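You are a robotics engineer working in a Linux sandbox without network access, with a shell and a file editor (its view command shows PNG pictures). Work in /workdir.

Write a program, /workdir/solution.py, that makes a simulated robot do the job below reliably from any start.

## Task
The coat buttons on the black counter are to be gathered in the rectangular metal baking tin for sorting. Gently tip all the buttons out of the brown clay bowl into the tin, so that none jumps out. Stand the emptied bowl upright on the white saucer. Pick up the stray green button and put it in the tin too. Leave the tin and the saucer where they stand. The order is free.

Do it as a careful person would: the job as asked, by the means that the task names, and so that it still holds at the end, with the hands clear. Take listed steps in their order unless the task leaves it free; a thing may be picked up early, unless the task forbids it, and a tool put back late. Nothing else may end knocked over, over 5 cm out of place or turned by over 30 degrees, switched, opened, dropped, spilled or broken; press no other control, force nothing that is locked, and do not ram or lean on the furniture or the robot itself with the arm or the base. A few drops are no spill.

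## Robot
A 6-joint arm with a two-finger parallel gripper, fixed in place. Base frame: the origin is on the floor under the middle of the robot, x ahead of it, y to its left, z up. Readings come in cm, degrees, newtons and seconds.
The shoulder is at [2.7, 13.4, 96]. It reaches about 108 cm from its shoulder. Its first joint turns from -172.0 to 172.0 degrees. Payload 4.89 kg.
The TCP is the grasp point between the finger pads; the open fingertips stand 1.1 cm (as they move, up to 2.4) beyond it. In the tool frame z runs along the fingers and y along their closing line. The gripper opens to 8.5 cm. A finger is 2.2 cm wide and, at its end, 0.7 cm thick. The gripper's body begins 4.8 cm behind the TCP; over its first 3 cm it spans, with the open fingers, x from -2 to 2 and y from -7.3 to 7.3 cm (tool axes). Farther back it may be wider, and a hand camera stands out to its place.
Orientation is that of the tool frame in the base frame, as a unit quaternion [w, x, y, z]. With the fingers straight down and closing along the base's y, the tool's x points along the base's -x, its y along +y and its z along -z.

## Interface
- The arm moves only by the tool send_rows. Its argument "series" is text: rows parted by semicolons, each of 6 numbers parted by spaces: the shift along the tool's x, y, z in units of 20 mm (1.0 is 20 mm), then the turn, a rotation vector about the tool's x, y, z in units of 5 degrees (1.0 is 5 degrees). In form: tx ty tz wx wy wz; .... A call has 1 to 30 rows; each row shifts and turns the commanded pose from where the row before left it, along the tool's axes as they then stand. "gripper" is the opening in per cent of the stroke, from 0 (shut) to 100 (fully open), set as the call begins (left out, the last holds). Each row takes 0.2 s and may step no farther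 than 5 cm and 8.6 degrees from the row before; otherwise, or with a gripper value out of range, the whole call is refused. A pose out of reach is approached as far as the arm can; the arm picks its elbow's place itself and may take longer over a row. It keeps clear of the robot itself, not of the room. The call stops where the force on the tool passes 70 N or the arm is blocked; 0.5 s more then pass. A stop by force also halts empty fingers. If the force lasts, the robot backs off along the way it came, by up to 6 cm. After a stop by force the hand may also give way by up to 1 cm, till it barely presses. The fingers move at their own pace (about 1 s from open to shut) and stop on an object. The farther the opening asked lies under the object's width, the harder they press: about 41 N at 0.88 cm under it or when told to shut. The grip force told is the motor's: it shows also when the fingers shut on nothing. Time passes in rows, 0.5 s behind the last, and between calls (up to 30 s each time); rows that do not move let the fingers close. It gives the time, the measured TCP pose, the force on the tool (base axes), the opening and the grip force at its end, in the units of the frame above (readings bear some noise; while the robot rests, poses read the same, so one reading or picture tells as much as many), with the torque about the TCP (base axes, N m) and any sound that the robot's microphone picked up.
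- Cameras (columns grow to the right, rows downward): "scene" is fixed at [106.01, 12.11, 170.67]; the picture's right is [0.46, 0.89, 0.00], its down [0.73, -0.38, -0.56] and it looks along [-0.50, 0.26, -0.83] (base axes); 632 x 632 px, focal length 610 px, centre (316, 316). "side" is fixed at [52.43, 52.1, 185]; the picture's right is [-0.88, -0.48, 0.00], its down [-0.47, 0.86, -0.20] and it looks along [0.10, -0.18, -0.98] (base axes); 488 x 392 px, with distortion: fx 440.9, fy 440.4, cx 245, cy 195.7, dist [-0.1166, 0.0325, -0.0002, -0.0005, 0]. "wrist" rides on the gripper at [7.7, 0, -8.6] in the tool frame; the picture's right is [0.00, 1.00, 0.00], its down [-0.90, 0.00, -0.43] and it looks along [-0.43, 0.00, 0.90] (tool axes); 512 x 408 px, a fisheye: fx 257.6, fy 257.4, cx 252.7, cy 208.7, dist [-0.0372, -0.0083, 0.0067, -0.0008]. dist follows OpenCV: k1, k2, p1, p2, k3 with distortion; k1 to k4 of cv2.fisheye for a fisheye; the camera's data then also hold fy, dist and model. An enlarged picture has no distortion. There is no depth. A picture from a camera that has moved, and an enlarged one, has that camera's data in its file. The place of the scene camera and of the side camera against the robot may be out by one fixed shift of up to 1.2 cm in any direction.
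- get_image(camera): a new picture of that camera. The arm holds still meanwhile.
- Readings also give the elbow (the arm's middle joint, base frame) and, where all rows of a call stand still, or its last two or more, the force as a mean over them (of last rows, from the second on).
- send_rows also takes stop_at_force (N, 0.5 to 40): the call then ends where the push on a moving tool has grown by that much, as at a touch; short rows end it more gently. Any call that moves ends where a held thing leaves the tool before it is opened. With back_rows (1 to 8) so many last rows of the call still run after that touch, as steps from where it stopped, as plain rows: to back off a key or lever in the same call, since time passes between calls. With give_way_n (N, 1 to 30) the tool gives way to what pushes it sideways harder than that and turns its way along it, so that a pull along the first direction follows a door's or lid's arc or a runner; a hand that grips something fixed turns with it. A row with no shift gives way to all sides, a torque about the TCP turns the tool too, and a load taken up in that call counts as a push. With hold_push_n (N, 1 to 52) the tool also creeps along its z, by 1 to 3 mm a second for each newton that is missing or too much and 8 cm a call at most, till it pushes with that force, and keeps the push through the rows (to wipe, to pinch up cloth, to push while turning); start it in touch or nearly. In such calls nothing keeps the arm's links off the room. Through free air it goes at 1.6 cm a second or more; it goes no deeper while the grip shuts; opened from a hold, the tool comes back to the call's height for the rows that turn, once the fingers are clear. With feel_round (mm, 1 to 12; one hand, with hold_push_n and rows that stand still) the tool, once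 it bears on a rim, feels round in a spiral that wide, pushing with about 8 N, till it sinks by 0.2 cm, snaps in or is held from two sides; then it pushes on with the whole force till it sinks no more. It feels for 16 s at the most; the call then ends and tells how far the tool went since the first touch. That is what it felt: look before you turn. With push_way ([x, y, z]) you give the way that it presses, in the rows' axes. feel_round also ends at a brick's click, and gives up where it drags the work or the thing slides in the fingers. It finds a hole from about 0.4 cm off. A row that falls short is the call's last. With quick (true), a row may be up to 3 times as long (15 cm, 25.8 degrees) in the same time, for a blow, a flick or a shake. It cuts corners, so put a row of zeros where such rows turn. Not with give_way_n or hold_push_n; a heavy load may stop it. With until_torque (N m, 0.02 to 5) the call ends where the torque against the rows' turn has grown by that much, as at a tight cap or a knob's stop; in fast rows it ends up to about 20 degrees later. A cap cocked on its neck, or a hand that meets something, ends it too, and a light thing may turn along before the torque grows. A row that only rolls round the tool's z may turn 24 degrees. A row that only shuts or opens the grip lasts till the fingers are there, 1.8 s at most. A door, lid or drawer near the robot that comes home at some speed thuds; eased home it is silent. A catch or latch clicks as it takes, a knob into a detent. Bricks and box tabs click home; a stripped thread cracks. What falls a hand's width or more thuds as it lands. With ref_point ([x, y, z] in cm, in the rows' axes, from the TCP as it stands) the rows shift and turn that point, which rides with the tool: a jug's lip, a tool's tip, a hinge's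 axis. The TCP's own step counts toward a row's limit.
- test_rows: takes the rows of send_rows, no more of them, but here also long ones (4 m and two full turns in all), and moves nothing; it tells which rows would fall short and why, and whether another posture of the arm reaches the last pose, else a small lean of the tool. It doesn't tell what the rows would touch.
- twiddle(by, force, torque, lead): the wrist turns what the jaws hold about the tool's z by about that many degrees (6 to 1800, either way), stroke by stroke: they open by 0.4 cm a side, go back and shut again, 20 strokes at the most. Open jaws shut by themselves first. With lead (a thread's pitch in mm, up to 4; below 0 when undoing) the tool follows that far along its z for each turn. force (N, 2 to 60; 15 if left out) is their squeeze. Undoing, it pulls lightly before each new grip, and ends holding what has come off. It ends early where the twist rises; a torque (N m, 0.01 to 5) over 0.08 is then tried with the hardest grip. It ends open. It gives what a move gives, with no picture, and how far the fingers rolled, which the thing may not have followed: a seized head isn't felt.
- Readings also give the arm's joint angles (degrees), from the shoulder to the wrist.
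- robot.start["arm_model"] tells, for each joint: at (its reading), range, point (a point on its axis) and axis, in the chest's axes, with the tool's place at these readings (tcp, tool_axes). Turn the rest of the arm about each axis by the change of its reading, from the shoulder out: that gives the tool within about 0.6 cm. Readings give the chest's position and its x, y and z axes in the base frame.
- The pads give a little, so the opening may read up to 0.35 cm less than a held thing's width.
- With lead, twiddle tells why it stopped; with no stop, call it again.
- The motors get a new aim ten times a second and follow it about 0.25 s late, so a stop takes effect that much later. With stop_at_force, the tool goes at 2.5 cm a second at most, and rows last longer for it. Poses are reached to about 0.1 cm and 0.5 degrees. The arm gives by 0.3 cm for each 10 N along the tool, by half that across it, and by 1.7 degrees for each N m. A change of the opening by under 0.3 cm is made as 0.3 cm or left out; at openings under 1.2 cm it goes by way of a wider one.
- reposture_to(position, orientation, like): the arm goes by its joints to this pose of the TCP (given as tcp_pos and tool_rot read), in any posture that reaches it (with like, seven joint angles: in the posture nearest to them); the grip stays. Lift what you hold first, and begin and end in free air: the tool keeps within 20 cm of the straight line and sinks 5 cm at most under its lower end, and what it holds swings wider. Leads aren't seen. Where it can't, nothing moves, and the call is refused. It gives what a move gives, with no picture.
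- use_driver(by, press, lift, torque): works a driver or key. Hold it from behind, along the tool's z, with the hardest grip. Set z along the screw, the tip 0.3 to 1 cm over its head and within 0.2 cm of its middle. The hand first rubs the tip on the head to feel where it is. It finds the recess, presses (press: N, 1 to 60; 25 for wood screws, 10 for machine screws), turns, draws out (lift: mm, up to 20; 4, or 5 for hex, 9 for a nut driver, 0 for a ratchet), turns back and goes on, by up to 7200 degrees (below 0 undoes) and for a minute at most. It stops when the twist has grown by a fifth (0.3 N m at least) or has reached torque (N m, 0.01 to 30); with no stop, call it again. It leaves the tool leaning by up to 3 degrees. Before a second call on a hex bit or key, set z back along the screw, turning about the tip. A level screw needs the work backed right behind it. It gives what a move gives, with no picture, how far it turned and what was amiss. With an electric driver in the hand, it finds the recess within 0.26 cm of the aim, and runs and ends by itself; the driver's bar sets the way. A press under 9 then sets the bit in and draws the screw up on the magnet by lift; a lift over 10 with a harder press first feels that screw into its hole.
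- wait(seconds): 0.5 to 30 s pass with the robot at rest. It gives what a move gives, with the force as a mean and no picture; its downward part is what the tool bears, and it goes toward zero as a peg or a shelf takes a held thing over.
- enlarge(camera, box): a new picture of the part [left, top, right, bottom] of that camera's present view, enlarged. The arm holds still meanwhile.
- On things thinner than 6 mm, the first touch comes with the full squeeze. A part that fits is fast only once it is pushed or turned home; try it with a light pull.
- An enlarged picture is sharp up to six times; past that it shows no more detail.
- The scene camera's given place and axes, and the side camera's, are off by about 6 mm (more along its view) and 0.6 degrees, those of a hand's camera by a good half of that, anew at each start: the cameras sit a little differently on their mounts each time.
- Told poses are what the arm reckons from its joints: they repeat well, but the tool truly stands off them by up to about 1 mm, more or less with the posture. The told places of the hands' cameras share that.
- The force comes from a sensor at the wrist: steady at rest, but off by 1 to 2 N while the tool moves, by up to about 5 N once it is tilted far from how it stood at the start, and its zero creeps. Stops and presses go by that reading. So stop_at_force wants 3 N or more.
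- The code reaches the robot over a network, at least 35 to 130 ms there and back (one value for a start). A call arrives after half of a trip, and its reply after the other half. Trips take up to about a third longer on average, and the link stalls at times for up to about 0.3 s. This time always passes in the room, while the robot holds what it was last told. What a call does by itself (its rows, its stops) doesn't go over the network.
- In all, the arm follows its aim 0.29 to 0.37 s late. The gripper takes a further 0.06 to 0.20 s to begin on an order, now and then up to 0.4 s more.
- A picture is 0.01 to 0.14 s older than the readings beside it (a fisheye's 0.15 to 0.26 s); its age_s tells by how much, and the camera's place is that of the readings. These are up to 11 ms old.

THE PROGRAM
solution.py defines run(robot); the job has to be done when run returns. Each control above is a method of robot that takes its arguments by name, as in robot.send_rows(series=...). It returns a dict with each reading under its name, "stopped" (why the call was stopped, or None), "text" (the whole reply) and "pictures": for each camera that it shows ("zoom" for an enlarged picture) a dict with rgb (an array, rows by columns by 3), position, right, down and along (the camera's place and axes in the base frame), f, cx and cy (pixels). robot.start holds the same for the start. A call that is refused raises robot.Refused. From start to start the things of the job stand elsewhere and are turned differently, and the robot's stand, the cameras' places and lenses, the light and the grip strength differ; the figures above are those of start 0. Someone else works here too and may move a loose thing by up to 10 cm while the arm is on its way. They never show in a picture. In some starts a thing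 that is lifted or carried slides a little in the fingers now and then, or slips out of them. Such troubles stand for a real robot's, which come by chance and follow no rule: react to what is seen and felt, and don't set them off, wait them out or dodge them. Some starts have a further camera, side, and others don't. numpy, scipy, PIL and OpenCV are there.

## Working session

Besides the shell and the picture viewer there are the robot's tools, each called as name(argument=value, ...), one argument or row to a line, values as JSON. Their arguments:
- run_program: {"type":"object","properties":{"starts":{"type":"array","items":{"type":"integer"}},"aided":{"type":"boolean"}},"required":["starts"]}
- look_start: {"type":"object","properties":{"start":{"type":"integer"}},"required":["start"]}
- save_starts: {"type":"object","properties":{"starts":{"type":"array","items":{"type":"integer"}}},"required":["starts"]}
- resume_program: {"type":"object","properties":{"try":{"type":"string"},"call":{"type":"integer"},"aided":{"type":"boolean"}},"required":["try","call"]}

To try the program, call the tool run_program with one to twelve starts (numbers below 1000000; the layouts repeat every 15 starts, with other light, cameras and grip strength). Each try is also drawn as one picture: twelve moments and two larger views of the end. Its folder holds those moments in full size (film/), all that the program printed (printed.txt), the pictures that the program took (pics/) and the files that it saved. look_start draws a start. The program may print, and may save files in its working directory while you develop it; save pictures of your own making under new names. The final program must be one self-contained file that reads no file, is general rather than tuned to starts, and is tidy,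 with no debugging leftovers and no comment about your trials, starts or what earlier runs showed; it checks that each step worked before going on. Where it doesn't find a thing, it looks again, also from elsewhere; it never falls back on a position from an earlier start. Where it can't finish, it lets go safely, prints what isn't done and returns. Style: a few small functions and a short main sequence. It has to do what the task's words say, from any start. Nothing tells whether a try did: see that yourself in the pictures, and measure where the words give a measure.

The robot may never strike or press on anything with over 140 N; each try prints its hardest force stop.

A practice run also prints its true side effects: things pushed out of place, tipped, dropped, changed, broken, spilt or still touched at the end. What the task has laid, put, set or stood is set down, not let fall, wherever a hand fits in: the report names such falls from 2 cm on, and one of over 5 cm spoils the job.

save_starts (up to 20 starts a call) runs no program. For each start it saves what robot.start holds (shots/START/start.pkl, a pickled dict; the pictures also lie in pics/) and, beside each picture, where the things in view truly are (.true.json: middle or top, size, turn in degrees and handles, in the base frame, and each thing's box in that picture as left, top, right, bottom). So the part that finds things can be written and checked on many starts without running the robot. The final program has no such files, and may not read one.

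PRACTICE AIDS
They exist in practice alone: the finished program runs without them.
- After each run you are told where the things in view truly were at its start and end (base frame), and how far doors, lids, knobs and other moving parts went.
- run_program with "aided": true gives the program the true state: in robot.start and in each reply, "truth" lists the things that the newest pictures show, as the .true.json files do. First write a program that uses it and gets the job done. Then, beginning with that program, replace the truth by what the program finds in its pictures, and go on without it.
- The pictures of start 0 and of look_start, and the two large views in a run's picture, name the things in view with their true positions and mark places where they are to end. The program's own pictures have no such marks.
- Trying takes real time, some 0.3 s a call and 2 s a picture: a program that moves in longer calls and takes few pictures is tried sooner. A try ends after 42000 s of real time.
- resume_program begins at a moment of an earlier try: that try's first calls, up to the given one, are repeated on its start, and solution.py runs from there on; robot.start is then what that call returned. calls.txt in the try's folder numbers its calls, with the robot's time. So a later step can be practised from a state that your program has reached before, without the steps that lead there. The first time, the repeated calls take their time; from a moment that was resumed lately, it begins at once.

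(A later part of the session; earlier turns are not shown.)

run_program(
  starts=[1,2,3,4,5,7,12,13],
  aided=true,
)

```text
start 1: the program ran to its end; ended at 79 s after 49 calls; force stops 0; side effects: none; picture: runs/004_start1/film.png
truly, at the start (base frame, cm): clay bowl middle [70.4, 37.6, 83.2], turned 104.0 degrees; baking tin middle [42.8, 59.2, 82.5], turned -59.0 degrees; coat button middle [70.3, 36.0, 81.1], turned 104.0 degrees; coat button middle [69.6, 38.9, 81.1], turned 104.0 degrees; coat button middle [72.3, 38.1, 81.1], turned 104.0 degrees; saucer middle [89.0, 32.9, 81.2], turned 152.0 degrees; coat button middle [77.3, 23.0, 80.7], turned 93.0 degrees; white side plate middle [-19.1, 61.6, 90.6], turned -46.0 degrees
truly, at the end (base frame, cm): clay bowl middle [89.0, 32.9, 83.7], turned 96.0 degrees; baking tin middle [42.8, 59.2, 82.5], turned -59.0 degrees; coat button middle [53.7, 51.2, 81.1], turned 144.0 degrees; coat button middle [42.7, 44.1, 82.0], turned -142.0 degrees; coat button middle [38.6, 51.7, 82.0], turned -114.0 degrees; saucer middle [89.0, 32.9, 81.2], turned 151.0 degrees; coat button middle [46.4, 62.6, 81.1], turned 131.0 degrees; blender dial middle [84.9, 49.8, 87.2], turned to 0.0 degrees (shut 0.0, open 100.0); blender rotor middle [90.9, 57.6, 98.7], turned to 0.0 degrees (shut 0.0, open 360.0); blender jug middle [88.5, 59.5, 107.9], turned 141.0 degrees; blender middle [90.9, 57.6, 89.3], turned -37.0 degrees; blender lid middle [90.9, 57.5, 120.3], turned -36.0 degrees; blender cord middle [91.2, 58.1, 81.3]; coffee maker switch middle [69.7, 64.6, 82.1], turned to -12.0 degrees (shut -12.0, open 12.0); coffee carafe middle [74.3, 68.8, 90.4], turned -99.0 degrees; sandwich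 press cord middle [120.7, 41.2, 88.4]
truly, parts that move: blender dial turns from 0 (shut) to 100 (open) degrees: 0 at the start, 0 to 0 on the way, 0 at the end; coffee maker lid turns from 0 (shut) to 93 (open) degrees: -0 at the start, -0 to -0 on the way, -0 at the end; blender rotor turns from 0 (shut) to 360 (open) degrees: 0 at the start, 0 to 0 on the way, 0 at the end; coffee maker switch turns from -12 (shut) to 12 (open) degrees: -12 at the start, -12 to -12 on the way, -12 at the end; corner cupboard latch turns from 0 (shut) to 90 (open) degrees: -0 at the start, -0 to -0 on the way, -0 at the end; corner cupboard door bolt slides from 0 (shut) to 30 (open) mm: 0 at the start, 0 to 0 on the way, 0 at the end; rice cooker key slides from 0 (shut) to 12 (open) mm: -0 at the start, -0 to -0 on the way, -0 at the end; rice cooker lid turns from 0 (shut) to 84 (open) degrees: -0 at the start, -0 to -0 on the way, -0 at the end
8] err deg 0.31 None [0.2, 0.0, -0.8] [0.0, 0.03, -0.04] 3.83 [46.9, 36.9, 0.0, 68.4, 105.5, 90.2, -2.5] 28.1 []
move [65.08 35.42 99.64] -> [65.12 35.36 99.54] err deg 0.18 None [0.6, -1.0, 0.2] [0.15, 0.12, 0.09] 3.43 [19.1, 18.5, 0.0, 102.9, 150.5, 88.3, -92.6] 31.2 []
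move [62.83 34.5  90.01] -> [62.74 34.49 90.  ] err deg 0.25 None [0.5, -1.2, 0.1] [0.17, 0.09, 0.11] 3.43 [19.0, 24.2, 0.0, 112.3, 165.6, 88.4, -92.6] 32.8 []
move [65.08 35.42 85.64] -> [65.15 35.45 85.65] err deg 0.36 None [1.0, -1.0, 0.4] [0.13, 0.16, 0.09] 3.43 [19.2, 31.4, 0.0, 109.0, 169.1, 88.6, -92.9] 35.7 []
grip 0 0.53 33.6 [1.8, -1.7, 0.4] [0.21, 0.2, 0.09] [65.16 35.44 85.64] 37.2
move [65.08 35.42 91.64] -> [65.02 35.4  91.6 ] err deg 0.16 None [0.3, -0.9, -2.0] [0.09, 0.15, 0.07] 0.53 [19.2, 25.2, 0.0, 107.5, 161.8, 88.6, -92.9] 39.5 []
move [31.09 64.51 94.94] -> [31.11 64.53 94.94] err deg 0.19 None [0.5, 0.2, -2.3] [0.02, 0.15, -0.03] 0.53 [59.0, 30.1, 0.0, 80.4, 111.0, 93.9, -6.6] 44.9 []
move [36.36 65.5  92.78] -> [36.41 65.53 92.77] err deg 0.15 None [-1.2, 0.0, -2.1] [-0.01, -0.15, -0.1] 0.53 [45.7, 32.6, 0.0, 83.6, 116.4, 64.1, 0.2] 47.8 []
move [40.45 61.5  93.69] -> [40.44 61.55 93.75] err deg 0.36 None [-3.3, -1.3, -2.3] [0.09, -0.33, -0.44] 0.53 [33.0, 34.3, 0.0, 87.3, 103.7, 36.4, -22.0] 53.1 []
move [43.38 58.63 93.42] -> [43.4  58.67 93.38] err deg 0.21 None [-3.0, -1.6, -1.7] [-0.04, -0.27, -0.51] 0.53 [26.7, 41.2, 0.0, 80.9, 69.9, 23.3, -54.8] 57.0 []
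move [31.09 64.51 94.94] -> [31.17 64.48 94.96] err deg 0.44 None [0.2, 0.1, -2.1] [0.01, 0.08, -0.02] 0.53 [58.8, 30.1, 0.0, 80.4, 110.9, 93.6, -6.8] 61.9 []
move [83.41 31.54 91.64] -> [83.32 31.51 92.01] err deg 0.31 None [0.0, -0.4, -1.6] [0.04, 0.14, 0.03] 0.53 [12.8, 41.1, 0.0, 79.2, 149.7, 89.7, -90.6] 69.5 []
move [83.41 31.54 87.64] -> [83.38 31.51 87.62] err deg 0.38 None [0.3, -0.8, -1.5] [0.09, 0.19, 0.08] 0.53 [12.8, 44.5, 0.0, 80.5, 154.1, 89.5, -91.1] 71.3 []
move [83.41 31.54 84.64] -> [83.41 31.47 86.26] err deg 0.34 stopped in row 13: the force on the tool changed by as much as was asked; the commanded pose now lies on the row's line, as far along as the tool got [0.2, -2.3, 0.1] [0.21, 0.17, 0.13] 0.53 [12.8, 45.6, 0.0, 80.8, 155.6, 89.7, -90.4] 74.5 []
grip 35 3.0 0.0 [0.5, -1.3, 0.8] [0.17, 0.14, 0.13] [83.41 31.48 86.27] 75.8
move [ 80.56  30.8  101.51] -> [ 80.57  30.84 101.47] err deg 0.00 None [0.5, -0.5, 0.0] [0.08, 0.07, 0.04] 3.0 [12.8, 32.0, 0.0, 79.4, 140.6, 89.7, -90.5] 78.9 []

start 2: the program ran to its end; ended at 85 s after 49 calls; force stops 0; side effects: none; picture: runs/004_start2/film.png
truly, at the start (base frame, cm): clay bowl middle [77.0, 13.4, 83.2], turned -148.0 degrees; baking tin middle [34.6, 65.9, 82.5], turned 51.0 degrees; coat button middle [78.5, 13.7, 81.1], turned -148.0 degrees; coat button middle [76.0, 12.1, 81.1], turned -148.0 degrees; coat button middle [76.0, 15.0, 81.1], turned -148.0 degrees; saucer middle [53.9, 44.5, 81.2], turned -120.0 degrees; coat button middle [64.1, 33.1, 80.7], turned 150.0 degrees
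truly, at the end (base frame, cm): clay bowl middle [53.9, 44.5, 83.7], turned -115.0 degrees; baking tin middle [34.6, 65.9, 82.5], turned 51.0 degrees; coat button middle [35.3, 66.0, 81.1], turned -78.0 degrees; coat button middle [42.5, 64.4, 81.1], turned 131.0 degrees; coat button middle [40.8, 67.5, 81.1], turned -111.0 degrees; saucer middle [53.9, 44.5, 81.2], turned -119.0 degrees; coat button middle [38.0, 69.3, 81.1], turned -177.0 degrees; coffee maker switch middle [66.2, 61.1, 82.1], turned to -12.0 degrees (shut -12.0, open 12.0); corner cupboard door bolt middle [43.3, 37.6, 65.7], slid to 0.0 (shut 0.0, open 3.0); coffee carafe middle [70.8, 65.2, 90.4], turned -99.0 degrees; blender dial middle [81.4, 46.2, 87.2], turned to 0.0 degrees (shut 0.0, open 100.0); corner cupboard latch middle [48.5, 32.0, 60.4], turned to -0.0 degrees (shut 0.0, open 90.0); coffee maker lid middle [73.3, 70.4, 111.3], turned to -0.0 degrees (shut 0.0, open 93.0); blender jug middle [85.0, 56.0, 107.9], turned 141.0 degrees; blender rotor middle [87.3, 54.1, 98.7], turned to 0.0 degrees (shut 0.0, open 360.0); coffee maker middle [72.9, 70.0, 95.5], turned -37.0 degrees
truly, parts that move: coffee maker lid turns from 0 (shut) to 93 (open) degrees: -0 at the start, -0 to -0 on the way, -0 at the end; blender dial turns from 0 (shut) to 100 (open) degrees: 0 at the start, 0 to 0 on the way, 0 at the end; coffee maker switch turns from -12 (shut) to 12 (open) degrees: -12 at the start, -12 to -12 on the way, -12 at the end; blender rotor turns from 0 (shut) to 360 (open) degrees: 0 at the start, 0 to 0 on the way, 0 at the end; corner cupboard door bolt slides from 0 (shut) to 30 (open) mm: 0 at the start, 0 to 0 on the way, 0 at the end; corner cupboard latch turns from 0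 (shut) to 90 (open) degrees: -0 at the start, -0 to -0 on the way, -0 at the end; rice cooker key slides from 0 (shut) to 12 (open) mm: -0 at the start, -0 to -0 on the way, -0 at the end; rice cooker lid turns from 0 (shut) to 84 (open) degrees: -0 at the start, -0 to -0 on the way, -0 at the end
5.45] err deg 0.25 None [-0.1, 0.5, 0.5] [-0.06, -0.02, 0.0] 3.84 [55.1, 39.6, 0.0, 63.8, 103.3, 90.1, -2.3] 28.4 []
move [71.25 13.13 99.64] -> [71.25 13.06 99.42] err deg 0.36 None [1.4, -0.1, -0.5] [0.03, 0.16, -0.03] 3.46 [-1.0, 15.8, 0.0, 106.7, 151.2, 88.0, -93.2] 33.7 []
move [68.83 13.02 90.01] -> [68.8  12.99 90.01] err deg 0.29 None [2.0, -0.3, -1.1] [0.06, 0.2, 0.02] 3.46 [-1.0, 21.9, 0.0, 116.1, 167.1, 88.4, -93.3] 35.3 []
move [71.25 13.13 85.64] -> [71.24 13.14 85.58] err deg 0.27 None [1.3, -0.1, -0.2] [0.03, 0.17, 0.0] 3.46 [-0.9, 29.2, 0.0, 113.2, 171.1, 88.2, -93.1] 38.4 []
grip 0 0.65 40.2 [1.9, 0.2, 0.0] [0.01, 0.2, 0.03] [71.25 13.14 85.58] 40.0
move [71.25 13.13 91.64] -> [71.22 13.09 91.66] err deg 0.16 None [1.9, 0.1, -2.3] [0.03, 0.34, -0.02] 0.65 [-1.0, 22.6, 0.0, 111.4, 163.0, 88.0, -93.1] 42.6 []
move [22.5  70.24 94.94] -> [22.34 70.13 94.79] err deg 0.34 None [0.9, -0.2, -2.6] [0.07, 0.2, 0.0] 0.65 [67.6, 33.8, 0.0, 74.7, 109.0, 94.2, -2.8] 51.9 []
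move [27.67 71.66 92.78] -> [27.68 71.7  92.86] err deg 0.34 None [-0.5, 0.7, -1.1] [-0.15, -0.1, 0.0] 0.65 [54.5, 35.2, 0.0, 79.7, 117.3, 64.0, 4.6] 55.0 []
move [32.07 68.01 93.69] -> [32.14 68.05 93.67] err deg 0.62 None [-0.2, 1.2, -0.1] [-0.32, -0.2, 0.06] 0.65 [41.9, 36.0, 0.0, 86.3, 110.1, 35.3, -14.3] 60.3 []
move [35.23 65.38 93.42] -> [35.15 65.35 93.36] err deg 0.26 None [0.3, 1.5, 0.2] [-0.37, -0.25, 0.13] 0.65 [35.6, 41.2, 0.0, 82.4, 78.0, 19.9, -47.4] 64.4 []
move [22.5  70.24 94.94] -> [22.51 70.13 95.01] err deg 0.49 None [0.5, -0.1, -2.5] [0.04, 0.12, -0.01] 0.65 [67.3, 33.8, 0.0, 74.3, 108.5, 93.7, -3.2] 69.6 []
move [49.18 41.21 91.64] -> [49.16 41.1  91.75] err deg 0.49 None [1.3, 0.4, -1.8] [-0.08, 0.29, -0.02] 0.65 [29.7, 15.0, 0.0, 122.8, 166.9, 87.8, -94.7] 74.5 []
move [49.18 41.21 87.64] -> [49.13 41.28 87.63] err deg 0.26 None [1.9, 0.2, -2.2] [-0.05, 0.34, 0.03] 0.65 [29.7, 20.2, 0.0, 124.2, 173.1, 87.5, -94.5] 76.4 []
move [49.18 41.21 84.64] -> [49.14 41.26 86.16] err deg 0.21 stopped in row 13: the force on the tool changed by as much as was asked; the commanded pose now lies on the row's line, as far along as the tool got [1.4, 0.3, -1.8] [-0.08, 0.3, 0.01] 0.65 [29.7, 22.3, 0.0, 124.8, 176.1, 87.5, -94.7] 79.7 []
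grip 35 3.0 0.1 [1.4, 0.4, -0.6] [0.01, 0.17, 0.01] [49.16 41.26 86.17] 81.4
move [ 46.79  39.56 101.41] -> [ 46.77  39.59 101.38] err deg 0.00 None [2.1, 0.3, -0.8] [0.03, 0.25, 0.04] 3.0 [29.1, 1.6, 0.0, 120.3, 150.7, 86.8, -95.0] 84.4 []

start 3: the program ran to its end; ended at 81 s after 48 calls; force stops 0; side effects: none; picture: runs/004_start3/film.png
truly, at the start (base frame, cm): clay bowl middle [76.4, 16.9, 83.2], turned -157.0 degrees; baking tin middle [41.8, 51.8, 82.5], turned 139.0 degrees; coat button middle [78.0, 17.0, 81.1], turned -157.0 degrees; coat button middle [75.2, 15.9, 81.1], turned -157.0 degrees; coat button middle [75.7, 18.7, 81.1], turned -157.0 degrees; saucer middle [65.5, 32.5, 81.2], turned 136.0 degrees; coat button middle [93.0, 26.5, 80.7], turned -89.0 degrees
truly, at the end (base frame, cm): clay bowl middle [65.6, 32.5, 83.8], turned -141.0 degrees; baking tin middle [41.8, 51.8, 82.5], turned 139.0 degrees; coat button middle [42.8, 51.5, 81.1], turned -56.0 degrees; coat button middle [43.4, 42.1, 81.1], turned 59.0 degrees; coat button middle [49.9, 53.0, 81.1], turned 74.0 degrees; saucer middle [65.6, 32.5, 81.2], turned 136.0 degrees; coat button middle [44.9, 55.0, 81.1], turned -55.0 degrees; blender dial middle [84.9, 42.7, 87.2], turned to 0.0 degrees (shut 0.0, open 100.0); coffee maker switch middle [69.7, 57.5, 82.1], turned to -12.0 degrees (shut -12.0, open 12.0); corner cupboard door bolt middle [46.8, 34.1, 65.7], slid to 0.0 (shut 0.0, open 3.0); coffee carafe middle [74.3, 61.7, 90.4], turned -99.0 degrees; blender jug middle [88.5, 52.5, 107.9], turned 141.0 degrees; blender rotor middle [90.9, 50.6, 98.7], turned to 0.0 degrees (shut 0.0, open 360.0); corner cupboard latch middle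 [52.1, 28.5, 60.4], turned to -0.0 degrees (shut 0.0, open 90.0); blender middle [90.9, 50.6, 89.3], turned -37.0 degrees; coffee maker lid middle [76.8, 66.9, 111.3], turned to -0.0 degrees (shut 0.0, open 93.0)
truly, parts that move: blender dial turns from 0 (shut) to 100 (open) degrees: 0 at the start, 0 to 0 on the way, 0 at the end; blender rotor turns from 0 (shut) to 360 (open) degrees: 0 at the start, 0 to 0 on the way, 0 at the end; sandwich press plate turns from 0 (shut) to 100 (open) degrees: -0 at the start, -0 to -0 on the way, -0 at the end; coffee maker switch turns from -12 (shut) to 12 (open) degrees: -12 at the start, -12 to -12 on the way, -12 at the end; rice cooker key slides from 0 (shut) to 12 (open) mm: -0 at the start, -0 to -0 on the way, -0 at the end; coffee maker lid turns from 0 (shut) to 93 (open) degrees: -0 at the start, -0 to -0 on the way, -0 at the end; corner cupboard latch turns from 0 (shut) to 90 (open) degrees: -0 at the start, -0 to -0 on the way, -0 at the end; corner cupboard door bolt slides from 0 (shut) to 30 (open) mm: 0 at the start, 0 to 0 on the way, 0 at the end
35 None [-0.1, 0.0, -0.5] [0.0, 0.0, -0.01] 3.84 [43.3, 26.2, 0.0, 86.3, 116.4, 90.1, -3.0] 28.4 []
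move [70.67 16.35 99.64] -> [70.86 16.45 99.52] err deg 0.41 None [-1.5, -2.2, -1.4] [0.25, -0.21, 0.13] 3.44 [2.0, 16.2, 0.0, 106.0, 150.9, 88.3, -93.3] 32.5 []
move [68.26 16.12 90.01] -> [68.28 16.12 89.98] err deg 0.30 None [-1.3, -2.5, -1.2] [0.31, -0.18, 0.16] 3.44 [1.8, 22.1, 0.0, 115.9, 167.1, 88.2, -93.0] 34.1 []
move [70.67 16.35 85.64] -> [70.66 16.43 85.65] err deg 0.27 None [-1.1, -2.3, -1.0] [0.27, -0.15, 0.15] 3.44 [1.9, 29.3, 0.0, 113.1, 171.5, 88.0, -93.2] 37.0 []
grip 0 0.36 39.2 [-1.2, -2.3, -1.2] [0.23, -0.1, 0.12] [70.66 16.43 85.65] 38.8
move [70.67 16.35 91.64] -> [70.68 16.29 91.61] err deg 0.36 None [-0.9, -2.3, -3.8] [0.26, -0.06, 0.12] 0.36 [1.9, 22.9, 0.0, 111.2, 163.2, 88.3, -92.8] 41.2 []
move [30.24 57.42 94.94] -> [30.06 57.26 94.89] err deg 0.55 None [0.2, -0.6, -2.2] [0.12, 0.12, 0.0] 0.36 [56.3, 20.9, 0.0, 94.5, 116.3, 93.9, -8.1] 47.9 []
move [35.53 58.27 92.78] -> [35.59 58.24 92.78] err deg 0.34 None [0.4, 1.4, -0.9] [-0.21, 0.02, 0.13] 0.36 [41.6, 24.3, 0.0, 96.3, 119.4, 64.1, -2.5] 51.0 []
move [39.51 54.17 93.69] -> [39.48 54.19 93.66] err deg 0.55 None [2.5, 2.8, -1.5] [-0.25, 0.13, 0.53] 0.36 [27.5, 27.0, 0.0, 98.4, 102.7, 37.6, -27.5] 56.5 []
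move [42.37 51.21 93.42] -> [42.39 51.25 93.42] err deg 0.27 None [3.7, 3.4, -1.4] [-0.18, 0.01, 0.83] 0.36 [20.8, 35.3, 0.0, 90.5, 67.6, 27.1, -61.0] 60.5 []
move [30.24 57.42 94.94] -> [30.24 57.41 94.92] err deg 0.50 None [0.8, -0.3, -2.5] [0.06, 0.16, -0.01] 0.36 [56.1, 21.1, 0.0, 94.1, 116.2, 93.7, -7.9] 65.8 []
move [60.11 30.47 91.64] -> [60.09 30.49 91.78] err deg 0.55 None [-1.1, -2.0, -3.0] [0.19, -0.06, 0.1] 0.36 [16.3, 17.7, 0.0, 118.5, 165.0, 88.4, -93.8] 70.9 []
move [60.11 30.47 87.64] -> [60.16 30.5  87.65] err deg 0.46 None [-1.1, -1.8, -2.9] [0.2, -0.05, 0.1] 0.36 [15.8, 22.6, 0.0, 120.4, 172.1, 87.2, -94.2] 72.8 []
move [60.11 30.47 84.64] -> [60.1  30.44 86.31] err deg 0.24 stopped in row 12: the force on the tool changed by as much as was asked; the commanded pose now lies on the row's line, as far along as the tool got [-1.0, -2.1, -2.2] [0.24, 0.0, 0.13] 0.36 [15.9, 24.2, 0.0, 120.8, 174.1, 87.6, -94.4] 76.0 []
grip 35 3.0 0.1 [-0.9, -2.2, -0.7] [0.28, -0.11, 0.12] [60.11 30.44 86.32] 77.8
move [ 57.38  29.41 101.56] -> [ 57.37  29.38 101.58] err deg 0.00 None [-1.4, -2.0, -1.4] [0.26, -0.22, 0.09] 3.0 [15.6, 4.7, 0.0, 116.8, 150.5, 87.5, -94.6] 80.7 []

start 4: the program ran to its end; ended at 77 s after 48 calls; force stops 0; side effects: none; picture: runs/004_start4/film.png
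truly, at the start (base frame, cm): clay bowl middle [70.9, 26.5, 83.2], turned -17.0 degrees; baking tin middle [39.6, 65.5, 82.5], turned 150.0 degrees; coat button middle [69.6, 27.4, 81.1], turned -16.0 degrees; coat button middle [72.5, 26.6, 81.1], turned -16.0 degrees; coat button middle [70.4, 24.7, 81.1], turned -16.0 degrees; saucer middle [72.8, 50.5, 81.2], turned 133.0 degrees; coat button middle [84.6, 27.9, 80.7], turned -51.0 degrees
truly, at the end (base frame, cm): clay bowl middle [72.8, 50.5, 83.8], turned -2.0 degrees; baking tin middle [39.6, 65.5, 82.5], turned 150.0 degrees; coat button middle [41.3, 67.1, 81.1], turned -95.0 degrees; coat button middle [39.4, 65.1, 81.1], turned 157.0 degrees; coat button middle [45.2, 60.0, 81.1], turned 63.0 degrees; saucer middle [72.8, 50.5, 81.2], turned 132.0 degrees; coat button middle [43.0, 69.2, 81.1], turned -8.0 degrees; blender dial middle [81.4, 53.3, 87.2], turned to 0.0 degrees (shut 0.0, open 100.0); blender jug middle [85.0, 63.1, 107.9], turned 141.0 degrees; blender rotor middle [87.3, 61.2, 98.7], turned to 0.0 degrees (shut 0.0, open 360.0); coffee maker switch middle [66.2, 68.1, 82.1], turned to -12.0 degrees (shut -12.0, open 12.0); coffee carafe middle [70.8, 72.3, 90.4], turned -99.0 degrees; blender middle [87.3, 61.2, 89.3], turned -37.0 degrees; blender lid middle [87.4, 61.1, 120.3], turned -36.0 degrees; coffee maker lid middle [73.3, 77.5, 111.3], turned to -0.0 degrees (shut 0.0, open 93.0); blender cord middle [87.6, 61.7, 81.3]
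truly, parts that move: blender dial turns from 0 (shut) to 100 (open) degrees: 0 at the start, 0 to 0 on the way, 0 at the end; coffee maker lid turns from 0 (shut) to 93 (open) degrees: -0 at the start, -0 to -0 on the way, -0 at the end; blender rotor turns from 0 (shut) to 360 (open) degrees: 0 at the start, 0 to 0 on the way, 0 at the end; coffee maker switch turns from -12 (shut) to 12 (open) degrees: -12 at the start, -12 to -12 on the way, -12 at the end; sandwich press plate turns from 0 (shut) to 100 (open) degrees: -0 at the start, -0 to -0 on the way, -0 at the end; rice cooker key slides from 0 (shut) to 12 (open) mm: -0 at the start, -0 to -0 on the way, -0 at the end; rice cooker lid turns from 0 (shut) to 84 (open) degrees: -0 at the start, -0 to -0 on the way, -0 at the end; corner cupboard latch turns from 0 (shut) to 90 (open) degrees: -0 at the start, -0 to -0 on the way, -0 at the end
 0.31 None [0.1, 0.1, -0.1] [-0.01, 0.04, 0.02] 3.84 [51.8, 42.5, 0.0, 58.7, 101.2, 89.7, -2.1] 26.8 []
move [65.32 25.09 99.64] -> [65.37 25.14 99.65] err deg 0.12 None [-0.1, 3.5, -2.2] [-0.42, -0.18, -0.25] 3.44 [10.2, 13.0, 0.0, 110.1, 152.1, 88.1, -93.4] 30.8 []
move [62.97 24.49 90.01] -> [62.96 24.48 89.99] err deg 0.25 None [0.0, 3.0, -1.4] [-0.36, -0.09, -0.21] 3.44 [10.1, 19.7, 0.0, 119.6, 168.3, 88.2, -93.5] 32.3 []
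move [65.32 25.09 85.64] -> [65.33 25.07 85.62] err deg 0.31 None [0.3, 2.7, -2.0] [-0.3, -0.1, -0.18] 3.44 [10.1, 27.2, 0.0, 117.0, 173.1, 88.0, -93.9] 35.0 []
grip 0 0.64 35.8 [0.7, 1.8, -1.2] [-0.17, -0.13, -0.17] [65.34 25.06 85.63] 36.4
move [65.32 25.09 91.64] -> [65.33 25.13 91.63] err deg 0.48 None [0.8, 2.3, -4.0] [-0.28, 0.06, -0.15] 0.64 [10.4, 20.4, 0.0, 114.9, 164.2, 88.6, -93.3] 38.9 []
move [27.66 70.27 94.94] -> [27.56 70.23 95.24] err deg 0.49 None [0.1, 0.2, -1.7] [0.02, 0.09, 0.02] 0.64 [63.6, 35.6, 0.0, 71.1, 107.2, 93.6, -4.8] 45.5 []
move [32.88 71.51 92.78] -> [32.91 71.43 92.83] err deg 0.35 None [1.5, -0.5, 0.3] [-0.03, 0.11, 0.09] 0.64 [51.1, 37.5, 0.0, 75.6, 114.7, 64.4, 3.4] 48.4 []
move [37.14 67.7  93.69] -> [37.18 67.68 93.66] err deg 0.44 None [4.2, -0.5, 3.1] [-0.42, -0.18, 0.41] 0.64 [38.8, 38.3, 0.0, 82.2, 107.3, 35.1, -15.9] 53.7 []
move [40.21 64.96 93.42] -> [40.2  64.99 93.38] err deg 0.24 None [5.2, -0.7, 4.5] [-0.67, -0.62, 0.57] 0.64 [32.8, 44.1, 0.0, 76.5, 74.0, 20.6, -48.8] 57.5 []
move [27.66 70.27 94.94] -> [27.62 70.22 94.98] err deg 0.63 None [0.0, 0.0, -2.0] [0.05, 0.1, 0.03] 0.64 [63.5, 35.9, 0.0, 70.9, 106.9, 93.5, -5.0] 62.4 []
move [67.77 47.7  91.64] -> [67.77 47.64 92.05] err deg 0.63 None [1.2, 2.9, -4.6] [-0.35, 0.07, -0.13] 0.64 [27.7, 34.8, 0.0, 90.5, 154.6, 89.8, -91.1] 67.8 []
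move [67.77 47.7  87.64] -> [67.75 47.67 87.65] err deg 0.36 None [1.0, 2.7, -2.8] [-0.35, 0.13, -0.1] 0.64 [27.6, 38.4, 0.0, 92.1, 159.8, 89.3, -91.5] 69.5 []
move [67.77 47.7  84.64] -> [67.8  47.64 86.36] err deg 0.61 stopped in row 11: the force on the tool changed by as much as was asked; the commanded pose now lies on the row's line, as far along as the tool got [1.5, 1.8, -0.7] [-0.29, 0.07, -0.15] 0.64 [27.3, 39.5, 0.0, 92.2, 160.8, 88.6, -91.8] 72.4 []
grip 35 3.0 0.0 [1.0, 2.7, -1.2] [-0.3, 0.04, -0.12] [67.8  47.65 86.36] 73.7
move [ 65.29  46.23 101.62] -> [ 65.26  46.26 101.59] err deg 0.00 None [1.1, 2.7, -1.7] [-0.28, 0.03, -0.14] 3.0 [27.4, 25.0, 0.0, 89.9, 143.6, 89.0, -91.9] 76.7 []

start 5: the program ran to its end; ended at 76 s after 48 calls; force stops 0; side effects: none; picture: runs/004_start5/film.png
truly, at the start (base frame, cm): clay bowl middle [65.5, 33.0, 83.2], turned 51.0 degrees; baking tin middle [43.8, 55.2, 82.5], turned -45.0 degrees; coat button middle [64.1, 32.1, 81.1], turned 51.0 degrees; coat button middle [66.0, 34.5, 81.1], turned 51.0 degrees; coat button middle [67.0, 31.8, 81.1], turned 51.0 degrees; saucer middle [72.0, 48.7, 81.2], turned 157.0 degrees; coat button middle [78.2, 23.1, 80.7], turned -149.0 degrees
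truly, at the end (base frame, cm): clay bowl middle [72.0, 48.7, 83.7], turned 60.0 degrees; baking tin middle [43.8, 55.2, 82.5], turned -45.0 degrees; coat button middle [45.7, 49.8, 81.1], turned 115.0 degrees; coat button middle [43.7, 56.2, 81.1], turned 130.0 degrees; coat button middle [43.2, 53.3, 81.1], turned 9.0 degrees; saucer middle [72.0, 48.7, 81.2], turned 158.0 degrees; coat button middle [47.3, 58.8, 81.1], turned -112.0 degrees; blender dial middle [81.4, 53.3, 87.2], turned to 0.0 degrees (shut 0.0, open 100.0); blender jug middle [85.0, 63.1, 107.9], turned 141.0 degrees; blender rotor middle [87.3, 61.2, 98.7], turned to 0.0 degrees (shut 0.0, open 360.0); coffee maker switch middle [66.2, 68.2, 82.1], turned to -12.0 degrees (shut -12.0, open 12.0); blender middle [87.3, 61.2, 89.3], turned -37.0 degrees; coffee carafe middle [70.7, 72.3, 90.4], turned -99.0 degrees; blender lid middle [87.4, 61.1, 120.3], turned -36.0 degrees; blender cord middle [87.6, 61.7, 81.3]; coffee maker lid middle [73.2, 77.5, 111.3], turned to -0.0 degrees (shut 0.0, open 93.0)
truly, parts that move: blender dial turns from 0 (shut) to 100 (open) degrees: 0 at the start, 0 to 0 on the way, 0 at the end; coffee maker lid turns from 0 (shut) to 93 (open) degrees: -0 at the start, -0 to -0 on the way, -0 at the end; blender rotor turns from 0 (shut) to 360 (open) degrees: 0 at the start, 0 to 0 on the way, 0 at the end; sandwich press plate turns from 0 (shut) to 100 (open) degrees: -0 at the start, -0 to -0 on the way, -0 at the end; coffee maker switch turns from -12 (shut) to 12 (open) degrees: -12 at the start, -12 to -12 on the way, -12 at the end; corner cupboard door bolt slides from 0 (shut) to 30 (open) mm: 0 at the start, 0 to 0 on the way, 0 at the end; corner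 cupboard latch turns from 0 (shut) to 90 (open) degrees: -0 at the start, -0 to -0 on the way, -0 at the end; rice cooker key slides from 0 (shut) to 12 (open) mm: -0 at the start, -0 to -0 on the way, -0 at the end
 err deg 0.23 None [0.8, 0.3, -0.1] [-0.05, 0.12, 0.0] 3.84 [44.2, 33.3, 0.0, 74.1, 107.4, 90.1, -2.5] 28.7 []
move [60.13 30.94 99.64] -> [60.17 30.92 99.7 ] err deg 0.20 None [0.7, 0.9, -0.2] [-0.15, 0.04, 0.01] 3.44 [16.4, 10.4, 0.0, 113.4, 152.7, 87.7, -94.2] 31.9 []
move [57.87 30.07 90.01] -> [57.84 30.1  90.  ] err deg 0.08 None [1.3, 0.9, 0.0] [-0.15, 0.13, 0.03] 3.44 [16.3, 17.4, 0.0, 123.0, 169.4, 87.7, -94.2] 33.4 []
move [60.13 30.94 85.64] -> [60.12 30.99 85.6 ] err deg 0.05 None [0.7, 1.1, 0.3] [-0.19, 0.08, 0.02] 3.44 [16.5, 25.4, 0.0, 120.5, 174.8, 87.9, -94.0] 36.2 []
grip 0 0.67 29.2 [0.6, 1.1, 0.5] [-0.2, 0.13, 0.05] [60.11 30.99 85.59] 37.7
move [60.13 30.94 91.64] -> [60.17 30.9  91.66] err deg 0.20 None [0.8, 0.8, -3.1] [-0.17, 0.09, 0.0] 0.67 [16.4, 18.1, 0.0, 118.2, 165.0, 87.8, -94.1] 40.3 []
move [32.22 60.79 94.94] -> [32.23 60.84 94.95] err deg 0.40 None [0.6, 0.3, -2.0] [-0.04, 0.14, 0.01] 0.67 [56.6, 26.1, 0.0, 86.8, 113.8, 94.2, -7.7] 45.3 []
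move [37.51 61.66 92.78] -> [37.57 61.63 92.76] err deg 0.20 None [-0.8, 0.1, -1.3] [-0.03, -0.08, -0.04] 0.67 [42.7, 29.1, 0.0, 89.0, 117.3, 64.2, -1.6] 48.2 []
move [41.5  57.56 93.69] -> [41.52 57.6  93.61] err deg 0.36 None [-1.0, -0.2, -1.7] [-0.05, -0.08, -0.12] 0.67 [29.3, 31.5, 0.0, 91.9, 102.5, 36.4, -25.3] 53.6 []
move [44.37 54.62 93.42] -> [44.38 54.62 93.44] err deg 0.21 None [-1.2, -0.9, -2.4] [0.01, 0.02, -0.25] 0.67 [23.0, 39.1, 0.0, 84.2, 67.4, 25.2, -58.4] 57.6 []
move [32.22 60.79 94.94] -> [32.2  60.76 94.93] err deg 0.21 None [0.7, 0.6, -1.9] [-0.05, 0.17, 0.01] 0.67 [56.4, 26.1, 0.0, 86.7, 113.4, 93.8, -7.9] 62.5 []
move [66.94 45.96 91.64] -> [67.   45.89 91.76] err deg 0.43 None [0.7, 0.9, -2.1] [-0.21, 0.13, 0.01] 0.67 [26.6, 33.1, 0.0, 93.9, 156.4, 89.2, -91.8] 67.1 []
move [66.94 45.96 87.64] -> [66.9  45.96 87.66] err deg 0.22 None [0.6, 1.0, -2.1] [-0.2, 0.12, 0.04] 0.67 [26.7, 36.6, 0.0, 95.3, 161.0, 89.3, -91.6] 68.9 []
move [66.94 45.96 84.64] -> [66.88 45.99 86.27] err deg 0.56 stopped in row 13: the force on the tool changed by as much as was asked; the commanded pose now lies on the row's line, as far along as the tool got [0.6, 1.1, -1.9] [-0.21, 0.15, 0.0] 0.67 [26.8, 37.9, 0.0, 95.3, 161.9, 89.4, -91.1] 72.1 []
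grip 35 3.01 0.0 [1.0, 0.7, 0.3] [-0.12, 0.1, 0.05] [66.9  45.98 86.29] 73.5
move [ 64.35  44.63 101.55] -> [ 64.33  44.58 101.55] err deg 0.00 None [0.7, 0.7, -0.3] [-0.11, 0.04, 0.03] 3.01 [26.7, 22.9, 0.0, 93.1, 144.7, 89.3, -91.2] 76.4 []

start 7: the program ran to its end; ended at 76 s after 48 calls; force stops 0; side effects: none; picture: runs/004_start7/film.png
truly, at the start (base frame, cm): clay bowl middle [61.5, 46.2, 83.2], turned 104.0 degrees; baking tin middle [40.0, 65.8, 82.5], turned 128.0 degrees; coat button middle [61.4, 44.7, 81.1], turned 104.0 degrees; coat button middle [60.7, 47.6, 81.1], turned 104.0 degrees; coat button middle [63.4, 46.7, 81.1], turned 104.0 degrees; saucer middle [81.5, 41.6, 81.2], turned -51.0 degrees; coat button middle [74.6, 48.9, 80.7], turned 103.0 degrees
truly, at the end (base frame, cm): clay bowl middle [81.5, 41.6, 83.8], turned 92.0 degrees; baking tin middle [40.0, 65.8, 82.5], turned 128.0 degrees; coat button middle [42.4, 62.8, 81.1], turned 111.0 degrees; coat button middle [45.6, 62.6, 81.1], turned -28.0 degrees; coat button middle [38.4, 66.2, 81.1], turned 47.0 degrees; saucer middle [81.5, 41.6, 81.2], turned -51.0 degrees; coat button middle [43.5, 69.3, 81.1], turned 130.0 degrees; blender dial middle [81.4, 53.3, 87.2], turned to 0.0 degrees (shut 0.0, open 100.0); blender rotor middle [87.3, 61.2, 98.7], turned to 0.0 degrees (shut 0.0, open 360.0); blender jug middle [85.0, 63.1, 107.9], turned 141.0 degrees; blender middle [87.3, 61.2, 89.3], turned -37.0 degrees; blender lid middle [87.4, 61.1, 120.3], turned -36.0 degrees; blender cord middle [87.6, 61.7, 81.3]; coffee maker switch middle [66.2, 68.1, 82.1], turned to -12.0 degrees (shut -12.0, open 12.0); coffee carafe middle [70.8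, 72.3, 90.4], turned -99.0 degrees; coffee maker lid middle [73.3, 77.5, 111.3], turned to -0.0 degrees (shut 0.0, open 93.0)
truly, parts that move: coffee maker lid turns from 0 (shut) to 93 (open) degrees: -0 at the start, -0 to -0 on the way, -0 at the end; blender dial turns from 0 (shut) to 100 (open) degrees: 0 at the start, 0 to 0 on the way, 0 at the end; blender rotor turns from 0 (shut) to 360 (open) degrees: 0 at the start, 0 to 0 on the way, 0 at the end; coffee maker switch turns from -12 (shut) to 12 (open) degrees: -12 at the start, -12 to -12 on the way, -12 at the end; corner cupboard door bolt slides from 0 (shut) to 30 (open) mm: 0 at the start, 0 to 0 on the way, 0 at the end; corner cupboard latch turns from 0 (shut) to 90 (open) degrees: -0 at the start, -0 to -0 on the way, -0 at the end; rice cooker key slides from 0 (shut) to 12 (open) mm: -0 at the start, -0 to -0 on the way, -0 at the end; rice cooker lid turns from 0 (shut) to 84 (open) degrees: -0 at the start, -0 to -0 on the way, -0 at the end
 err deg 0.24 None [0.1, 0.2, -1.1] [-0.04, 0.01, -0.01] 3.84 [51.7, 43.2, 0.0, 57.6, 101.0, 89.8, -1.8] 26.4 []
move [56.61 43.17 99.64] -> [56.76 43.21 99.72] err deg 0.31 None [-0.4, -0.5, -0.8] [0.09, -0.11, -0.01] 3.45 [28.2, 15.7, 0.0, 106.5, 151.1, 88.3, -93.5] 29.7 []
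move [54.55 41.89 90.01] -> [54.49 41.88 89.97] err deg 0.25 None [0.5, -1.4, 0.1] [0.17, 0.06, 0.09] 3.45 [27.9, 21.8, 0.0, 116.2, 166.9, 87.9, -93.4] 31.2 []
move [56.61 43.17 85.64] -> [56.64 43.17 85.69] err deg 0.42 None [0.8, -0.8, 0.5] [0.07, 0.11, 0.06] 3.45 [28.3, 29.1, 0.0, 113.2, 171.2, 88.6, -93.3] 34.0 []
grip 0 0.72 34.0 [0.3, -0.6, 0.8] [0.01, 0.14, 0.07] [56.65 43.18 85.65] 35.4
move [56.61 43.17 91.64] -> [56.59 43.15 91.69] err deg 0.15 None [0.5, -0.9, -2.7] [0.07, 0.1, 0.04] 0.72 [28.1, 22.6, 0.0, 111.4, 163.0, 88.1, -93.2] 37.8 []
move [28.07 70.59 94.94] -> [28.17 70.71 95.01] err deg 0.65 None [0.2, 0.0, -1.2] [0.05, 0.1, 0.0] 0.72 [63.4, 36.4, 0.0, 70.1, 107.4, 93.8, -4.4] 42.5 []
move [33.29 71.82 92.78] -> [33.26 71.82 92.78] err deg 0.35 None [0.4, 0.5, -1.3] [-0.09, 0.04, 0.05] 0.72 [51.1, 38.3, 0.0, 74.2, 113.6, 64.3, 3.0] 45.4 []
move [37.55 68.   93.69] -> [37.55 68.01 93.66] err deg 0.46 None [0.4, 2.0, -1.0] [-0.28, -0.08, 0.24] 0.72 [38.8, 39.0, 0.0, 80.7, 106.1, 35.2, -16.1] 50.8 []
move [40.61 65.26 93.42] -> [40.63 65.24 93.41] err deg 0.42 None [0.7, 2.4, -0.6] [-0.29, -0.17, 0.35] 0.72 [32.8, 44.7, 0.0, 75.6, 73.3, 20.3, -48.8] 54.7 []
move [28.07 70.59 94.94] -> [28.05 70.59 94.9 ] err deg 0.33 None [0.6, -0.2, -1.7] [0.06, 0.16, 0.0] 0.72 [63.5, 36.4, 0.0, 70.4, 107.4, 93.9, -4.8] 59.6 []
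move [76.12 39.55 91.64] -> [76.06 39.39 91.8 ] err deg 0.34 None [0.5, -0.7, -2.5] [0.04, 0.12, 0.03] 0.72 [19.6, 37.6, 0.0, 85.9, 152.9, 89.4, -91.0] 66.2 []
move [76.12 39.55 87.64] -> [76.1  39.62 87.64] err deg 0.15 None [0.5, -1.2, -1.5] [0.09, 0.18, 0.08] 0.72 [19.7, 41.1, 0.0, 86.7, 156.8, 89.5, -90.9] 67.9 []
move [76.12 39.55 84.64] -> [76.1  39.57 86.18] err deg 0.50 stopped in row 13: the force on the tool changed by as much as was asked; the commanded pose now lies on the row's line, as far along as the tool got [-0.1, -1.6, -0.9] [0.08, 0.01, 0.01] 0.72 [19.7, 42.3, 0.0, 87.5, 159.3, 89.5, -90.8] 71.3 []
grip 35 2.97 0.1 [0.6, -0.9, -0.6] [0.1, 0.02, 0.06] [76.1  39.57 86.19] 72.6
move [ 73.39  38.55 101.44] -> [ 73.39  38.58 101.45] err deg 0.00 None [0.2, -0.3, -0.7] [0.06, -0.04, -0.01] 2.97 [19.7, 28.2, 0.0, 85.4, 142.5, 89.5, -90.8] 75.5 []

start 12: the program ran to its end; ended at 75 s after 48 calls; force stops 0; side effects: none; picture: runs/004_start12/film.png
truly, at the start (base frame, cm): clay bowl middle [62.1, 32.6, 83.2], turned 46.0 degrees; baking tin middle [47.4, 51.6, 82.5], turned -45.0 degrees; coat button middle [60.7, 31.8, 81.1], turned 46.0 degrees; coat button middle [62.7, 34.0, 81.1], turned 46.0 degrees; coat button middle [63.5, 31.2, 81.1], turned 46.0 degrees; saucer middle [77.7, 43.8, 81.2], turned 149.0 degrees; coat button middle [77.0, 32.1, 80.7], turned -8.0 degrees
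truly, at the end (base frame, cm): clay bowl middle [77.6, 43.8, 83.8], turned 47.0 degrees; baking tin middle [47.4, 51.6, 82.5], turned -45.0 degrees; coat button middle [48.2, 53.5, 81.1], turned 14.0 degrees; coat button middle [46.5, 45.0, 81.1], turned -167.0 degrees; coat button middle [45.6, 42.8, 81.1], turned 13.0 degrees; saucer middle [77.6, 43.8, 81.2], turned 150.0 degrees; coat button middle [50.9, 55.0, 81.1], turned 18.0 degrees; blender dial middle [84.9, 49.8, 87.2], turned to 0.0 degrees (shut 0.0, open 100.0); blender rotor middle [90.8, 57.7, 98.7], turned to 0.0 degrees (shut 0.0, open 360.0); blender jug middle [88.5, 59.6, 107.9], turned 141.0 degrees; blender middle [90.8, 57.7, 89.3], turned -37.0 degrees; coffee maker switch middle [69.7, 64.6, 82.1], turned to -12.0 degrees (shut -12.0, open 12.0); coffee carafe middle [74.3, 68.8, 90.4], turned -99.0 degrees; blender lid middle [90.9, 57.6, 120.3], turned -36.0 degrees; blender cord middle [91.1, 58.2, 81.3]; coffee maker lid middle [76.8, 74.0, 111.3], turned to -0.0 degrees (shut 0.0, open 93.0)
truly, parts that move: blender dial turns from 0 (shut) to 100 (open) degrees: 0 at the start, 0 to 0 on the way, 0 at the end; coffee maker lid turns from 0 (shut) to 93 (open) degrees: -0 at the start, -0 to -0 on the way, -0 at the end; blender rotor turns from 0 (shut) to 360 (open) degrees: 0 at the start, 0 to 0 on the way, 0 at the end; coffee maker switch turns from -12 (shut) to 12 (open) degrees: -12 at the start, -12 to -12 on the way, -12 at the end; corner cupboard latch turns from 0 (shut) to 90 (open) degrees: -0 at the start, -0 to -0 on the way, -0 at the end; corner cupboard door bolt slides from 0 (shut) to 30 (open) mm: 0 at the start, 0 to 0 on the way, 0 at the end; rice cooker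 key slides from 0 (shut) to 12 (open) mm: -0 at the start, -0 to -0 on the way, -0 at the end
 [-0.1, -0.1, -0.6] [0.01, -0.01, -0.03] 3.84 [39.9, 32.0, 0.0, 76.4, 108.5, 90.1, -2.8] 26.0 []
move [56.77 30.43 99.64] -> [56.81 30.44 99.56] err deg 0.46 None [-2.0, -1.4, -0.3] [0.22, -0.21, 0.02] 3.44 [16.6, 6.4, 0.0, 118.6, 154.2, 87.0, -94.9] 29.4 []
move [54.53 29.51 90.01] -> [54.48 29.5  90.03] err deg 0.27 None [-1.5, -1.9, 0.2] [0.26, -0.13, 0.08] 3.44 [16.6, 14.0, 0.0, 127.9, 170.6, 87.6, -94.8] 31.0 []
move [56.77 30.43 85.64] -> [56.8  30.48 85.57] err deg 0.33 None [-1.3, -1.8, 0.1] [0.25, -0.12, 0.08] 3.44 [16.9, 22.6, 0.0, 125.5, 176.8, 87.7, -94.6] 34.0 []
grip 0 0.48 36.6 [-1.4, -1.2, 0.3] [0.2, -0.09, 0.09] [56.81 30.5  85.56] 35.6
move [56.77 30.43 91.64] -> [56.75 30.29 91.67] err deg 0.37 None [-2.1, -1.7, -2.0] [0.23, -0.11, 0.04] 0.48 [16.4, 14.4, 0.0, 123.7, 167.2, 87.0, -94.7] 38.2 []
move [36.07 57.67 94.94] -> [35.89 57.58 94.91] err deg 0.75 None [0.0, -0.7, -1.6] [0.15, 0.06, 0.01] 0.48 [52.1, 24.3, 0.0, 89.6, 115.0, 93.8, -10.3] 42.5 []
move [41.39 58.32 92.78] -> [41.37 58.27 92.81] err deg 0.20 None [-0.7, 1.3, -1.2] [-0.2, -0.1, -0.03] 0.48 [38.2, 28.0, 0.0, 90.3, 116.7, 64.2, -3.8] 45.5 []
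move [45.2  54.05 93.69] -> [45.2  54.03 93.75] err deg 0.37 None [-1.6, 1.4, -1.3] [-0.19, -0.2, -0.18] 0.48 [24.8, 30.9, 0.0, 92.0, 100.0, 37.5, -28.2] 51.0 []
move [47.94 50.99 93.42] -> [47.9  50.99 93.38] err deg 0.29 None [-2.6, 0.7, -0.4] [-0.19, -0.28, -0.38] 0.48 [18.6, 39.4, 0.0, 83.3, 64.7, 27.0, -60.5] 55.0 []
move [36.07 57.67 94.94] -> [36.01 57.59 94.9 ] err deg 0.25 None [0.2, -0.3, -1.7] [0.1, 0.1, 0.0] 0.48 [52.0, 24.6, 0.0, 89.1, 114.3, 93.8, -9.9] 59.9 []
move [72.42 41.51 91.64] -> [72.48 41.5  91.97] err deg 0.44 None [-2.0, -1.4, -1.6] [0.15, -0.09, 0.02] 0.48 [22.0, 35.3, 0.0, 89.7, 154.2, 89.7, -91.2] 64.7 []
move [72.42 41.51 87.64] -> [72.46 41.56 87.64] err deg 0.38 None [-1.6, -1.4, -1.5] [0.16, -0.03, 0.05] 0.48 [21.9, 38.8, 0.0, 91.2, 159.0, 89.0, -91.5] 66.5 []
move [72.42 41.51 84.64] -> [72.37 41.6  86.2 ] err deg 0.65 stopped in row 14: the force on the tool changed by as much as was asked; the commanded pose now lies on the row's line, as far along as the tool got [-1.9, -0.8, -0.6] [0.2, -0.11, 0.09] 0.48 [22.0, 40.0, 0.0, 91.8, 161.0, 89.4, -91.7] 69.9 []
grip 35 3.0 0.0 [-1.9, -1.4, 0.2] [0.2, -0.17, 0.04] [72.37 41.59 86.21] 71.3
move [ 69.67  40.42 101.44] -> [ 69.74  40.4  101.42] err deg 0.11 None [-1.8, -1.7, -0.2] [0.27, -0.19, 0.05] 3.0 [21.9, 25.4, 0.0, 89.9, 144.5, 89.3, -91.8] 74.5 []

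start 13: the program ran to its end; ended at 81 s after 48 calls; force stops 0; side effects: none; picture: runs/004_start13/film.png
truly, at the start (base frame, cm): clay bowl middle [82.4, 12.8, 83.2], turned 127.0 degrees; baking tin middle [50.9, 48.1, 82.5], turned -45.0 degrees; coat button middle [82.9, 11.3, 81.1], turned 127.0 degrees; coat button middle [81.1, 13.7, 81.1], turned 127.0 degrees; coat button middle [83.9, 14.0, 81.1], turned 127.0 degrees; saucer middle [83.4, 38.2, 81.2], turned 7.0 degrees; coat button middle [97.6, 28.9, 80.7], turned -97.0 degrees
truly, at the end (base frame, cm): clay bowl middle [83.6, 38.3, 83.8], turned 143.0 degrees; baking tin middle [50.9, 48.1, 82.5], turned -45.0 degrees; coat button middle [56.4, 41.8, 81.1], turned 47.0 degrees; coat button middle [54.1, 44.1, 81.1], turned 121.0 degrees; coat button middle [57.1, 49.1, 81.1], turned 165.0 degrees; saucer middle [83.4, 38.2, 81.2], turned 7.0 degrees; coat button middle [54.3, 51.3, 81.1], turned -66.0 degrees; blender dial middle [88.5, 46.3, 87.2], turned to 0.0 degrees (shut 0.0, open 100.0); blender rotor middle [94.4, 54.1, 98.7], turned to 0.0 degrees (shut 0.0, open 360.0); blender jug middle [92.0, 56.0, 107.9], turned 141.0 degrees; blender middle [94.4, 54.1, 89.3], turned -37.0 degrees; blender lid middle [94.4, 54.0, 120.3], turned -36.0 degrees; coffee maker switch middle [73.3, 61.1, 82.1], turned to -12.0 degrees (shut -12.0, open 12.0); coffee carafe middle [77.8, 65.3, 90.4], turned -99.0 degrees; blender cord middle [94.7, 54.6, 81.3]; coffee maker lid middle [80.3, 70.4, 111.3], turned to -0.0 degrees (shut 0.0, open 93.0)
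truly, parts that move: blender dial turns from 0 (shut) to 100 (open) degrees: 0 at the start, 0 to 0 on the way, 0 at the end; blender rotor turns from 0 (shut) to 360 (open) degrees: 0 at the start, 0 to 0 on the way, 0 at the end; sandwich press plate turns from 0 (shut) to 100 (open) degrees: -0 at the start, -0 to -0 on the way, -0 at the end; coffee maker switch turns from -12 (shut) to 12 (open) degrees: -12 at the start, -12 to -12 on the way, -12 at the end; corner cupboard door bolt slides from 0 (shut) to 30 (open) mm: 0 at the start, 0 to 0 on the way, 0 at the end; corner cupboard latch turns from 0 (shut) to 90 (open) degrees: -0 at the start, -0 to -0 on the way, -0 at the end; coffee maker lid turns from 0 (shut) to 93 (open) degrees: -0 at the start, -0 to -0 on the way, -0 at the end; rice cooker key slides from 0 (shut) to 12 (open) mm: -0 at the start, -0 to -0 on the way, -0 at the end
24 None [0.4, -0.2, -0.4] [-0.01, 0.06, -0.03] 3.84 [35.8, 25.6, 0.0, 92.1, 133.6, 89.7, -3.2] 30.0 []
move [76.65 12.65 99.64] -> [76.61 12.58 99.58] err deg 0.25 None [0.9, 0.0, 0.2] [-0.1, 0.17, -0.03] 3.44 [-1.1, 22.0, 0.0, 97.8, 148.6, 88.8, -92.4] 33.8 []
move [74.22 12.58 90.01] -> [74.26 12.65 90.02] err deg 0.20 None [1.4, -0.2, 0.1] [-0.06, 0.22, 0.0] 3.44 [-1.1, 27.3, 0.0, 107.2, 163.8, 88.6, -92.3] 35.5 []
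move [76.65 12.65 85.64] -> [76.69 12.58 85.59] err deg 0.42 None [1.3, 0.2, 0.0] [-0.13, 0.19, -0.03] 3.44 [-1.1, 34.2, 0.0, 104.2, 167.5, 88.9, -91.8] 38.4 []
grip 0 0.36 34.4 [1.1, 0.0, 0.3] [-0.1, 0.32, -0.02] [76.69 12.58 85.55] 39.9
move [76.65 12.65 91.64] -> [76.67 12.63 91.66] err deg 0.28 None [1.3, -0.3, -2.0] [-0.06, 0.29, -0.01] 0.36 [-1.0, 28.3, 0.0, 102.3, 159.8, 88.8, -92.3] 42.6 []
move [39.83 54.63 94.94] -> [39.67 54.52 95.18] err deg 0.41 None [0.3, -0.2, -1.8] [0.07, 0.11, -0.01] 0.36 [47.6, 23.2, 0.0, 90.8, 114.9, 93.5, -12.0] 49.0 []
move [45.17 55.06 92.78] -> [45.2  55.11 92.82] err deg 0.40 None [-1.8, -0.1, -1.2] [0.01, -0.27, -0.09] 0.36 [33.9, 27.7, 0.0, 90.5, 115.6, 64.5, -6.2] 52.1 []
move [48.81 50.64 93.69] -> [48.84 50.65 93.64] err deg 0.48 None [-3.6, -0.2, -1.5] [-0.04, -0.37, -0.39] 0.36 [20.5, 31.5, 0.0, 90.4, 95.7, 38.2, -31.6] 57.6 []
move [51.42 47.47 93.42] -> [51.47 47.5  93.43] err deg 0.26 None [-4.4, -1.0, -2.1] [-0.02, -0.21, -0.6] 0.36 [14.4, 40.0, 0.0, 81.8, 62.5, 28.4, -62.7] 61.6 []
move [39.83 54.63 94.94] -> [39.81 54.66 94.99] err deg 0.32 None [0.7, 0.0, -1.8] [0.04, 0.18, 0.0] 0.36 [47.6, 23.6, 0.0, 90.4, 114.7, 93.7, -11.8] 66.7 []
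move [77.94 36.4  91.64] -> [78.02 36.35 91.73] err deg 0.30 None [0.4, 0.1, -1.4] [-0.18, 0.2, -0.06] 0.36 [17.1, 38.1, 0.0, 85.2, 152.5, 89.6, -91.2] 71.9 []
move [77.94 36.4  87.64] -> [77.87 36.46 87.67] err deg 0.30 None [0.6, 0.2, -0.8] [-0.18, 0.29, -0.01] 0.36 [17.2, 41.1, 0.0, 86.8, 157.2, 89.7, -91.1] 73.8 []
move [77.94 36.4  84.64] -> [77.91 36.41 86.81] err deg 0.34 stopped in row 10: the force on the tool changed by as much as was asked; the commanded pose now lies on the row's line, as far along as the tool got [0.7, -0.6, -0.4] [-0.1, 0.18, -0.03] 0.39 [17.0, 41.9, 0.0, 86.8, 157.6, 89.2, -91.0] 76.4 []
grip 35 3.0 0.1 [0.3, -0.3, 0.7] [-0.07, 0.11, 0.01] [77.91 36.42 86.82] 77.9
move [ 75.16  35.49 102.07] -> [ 75.14  35.51 102.04] err deg 0.00 None [0.4, -0.2, 0.4] [-0.09, 0.1, -0.03] 3.0 [17.0, 27.9, 0.0, 84.9, 141.7, 89.2, -91.0] 81.0 []
```

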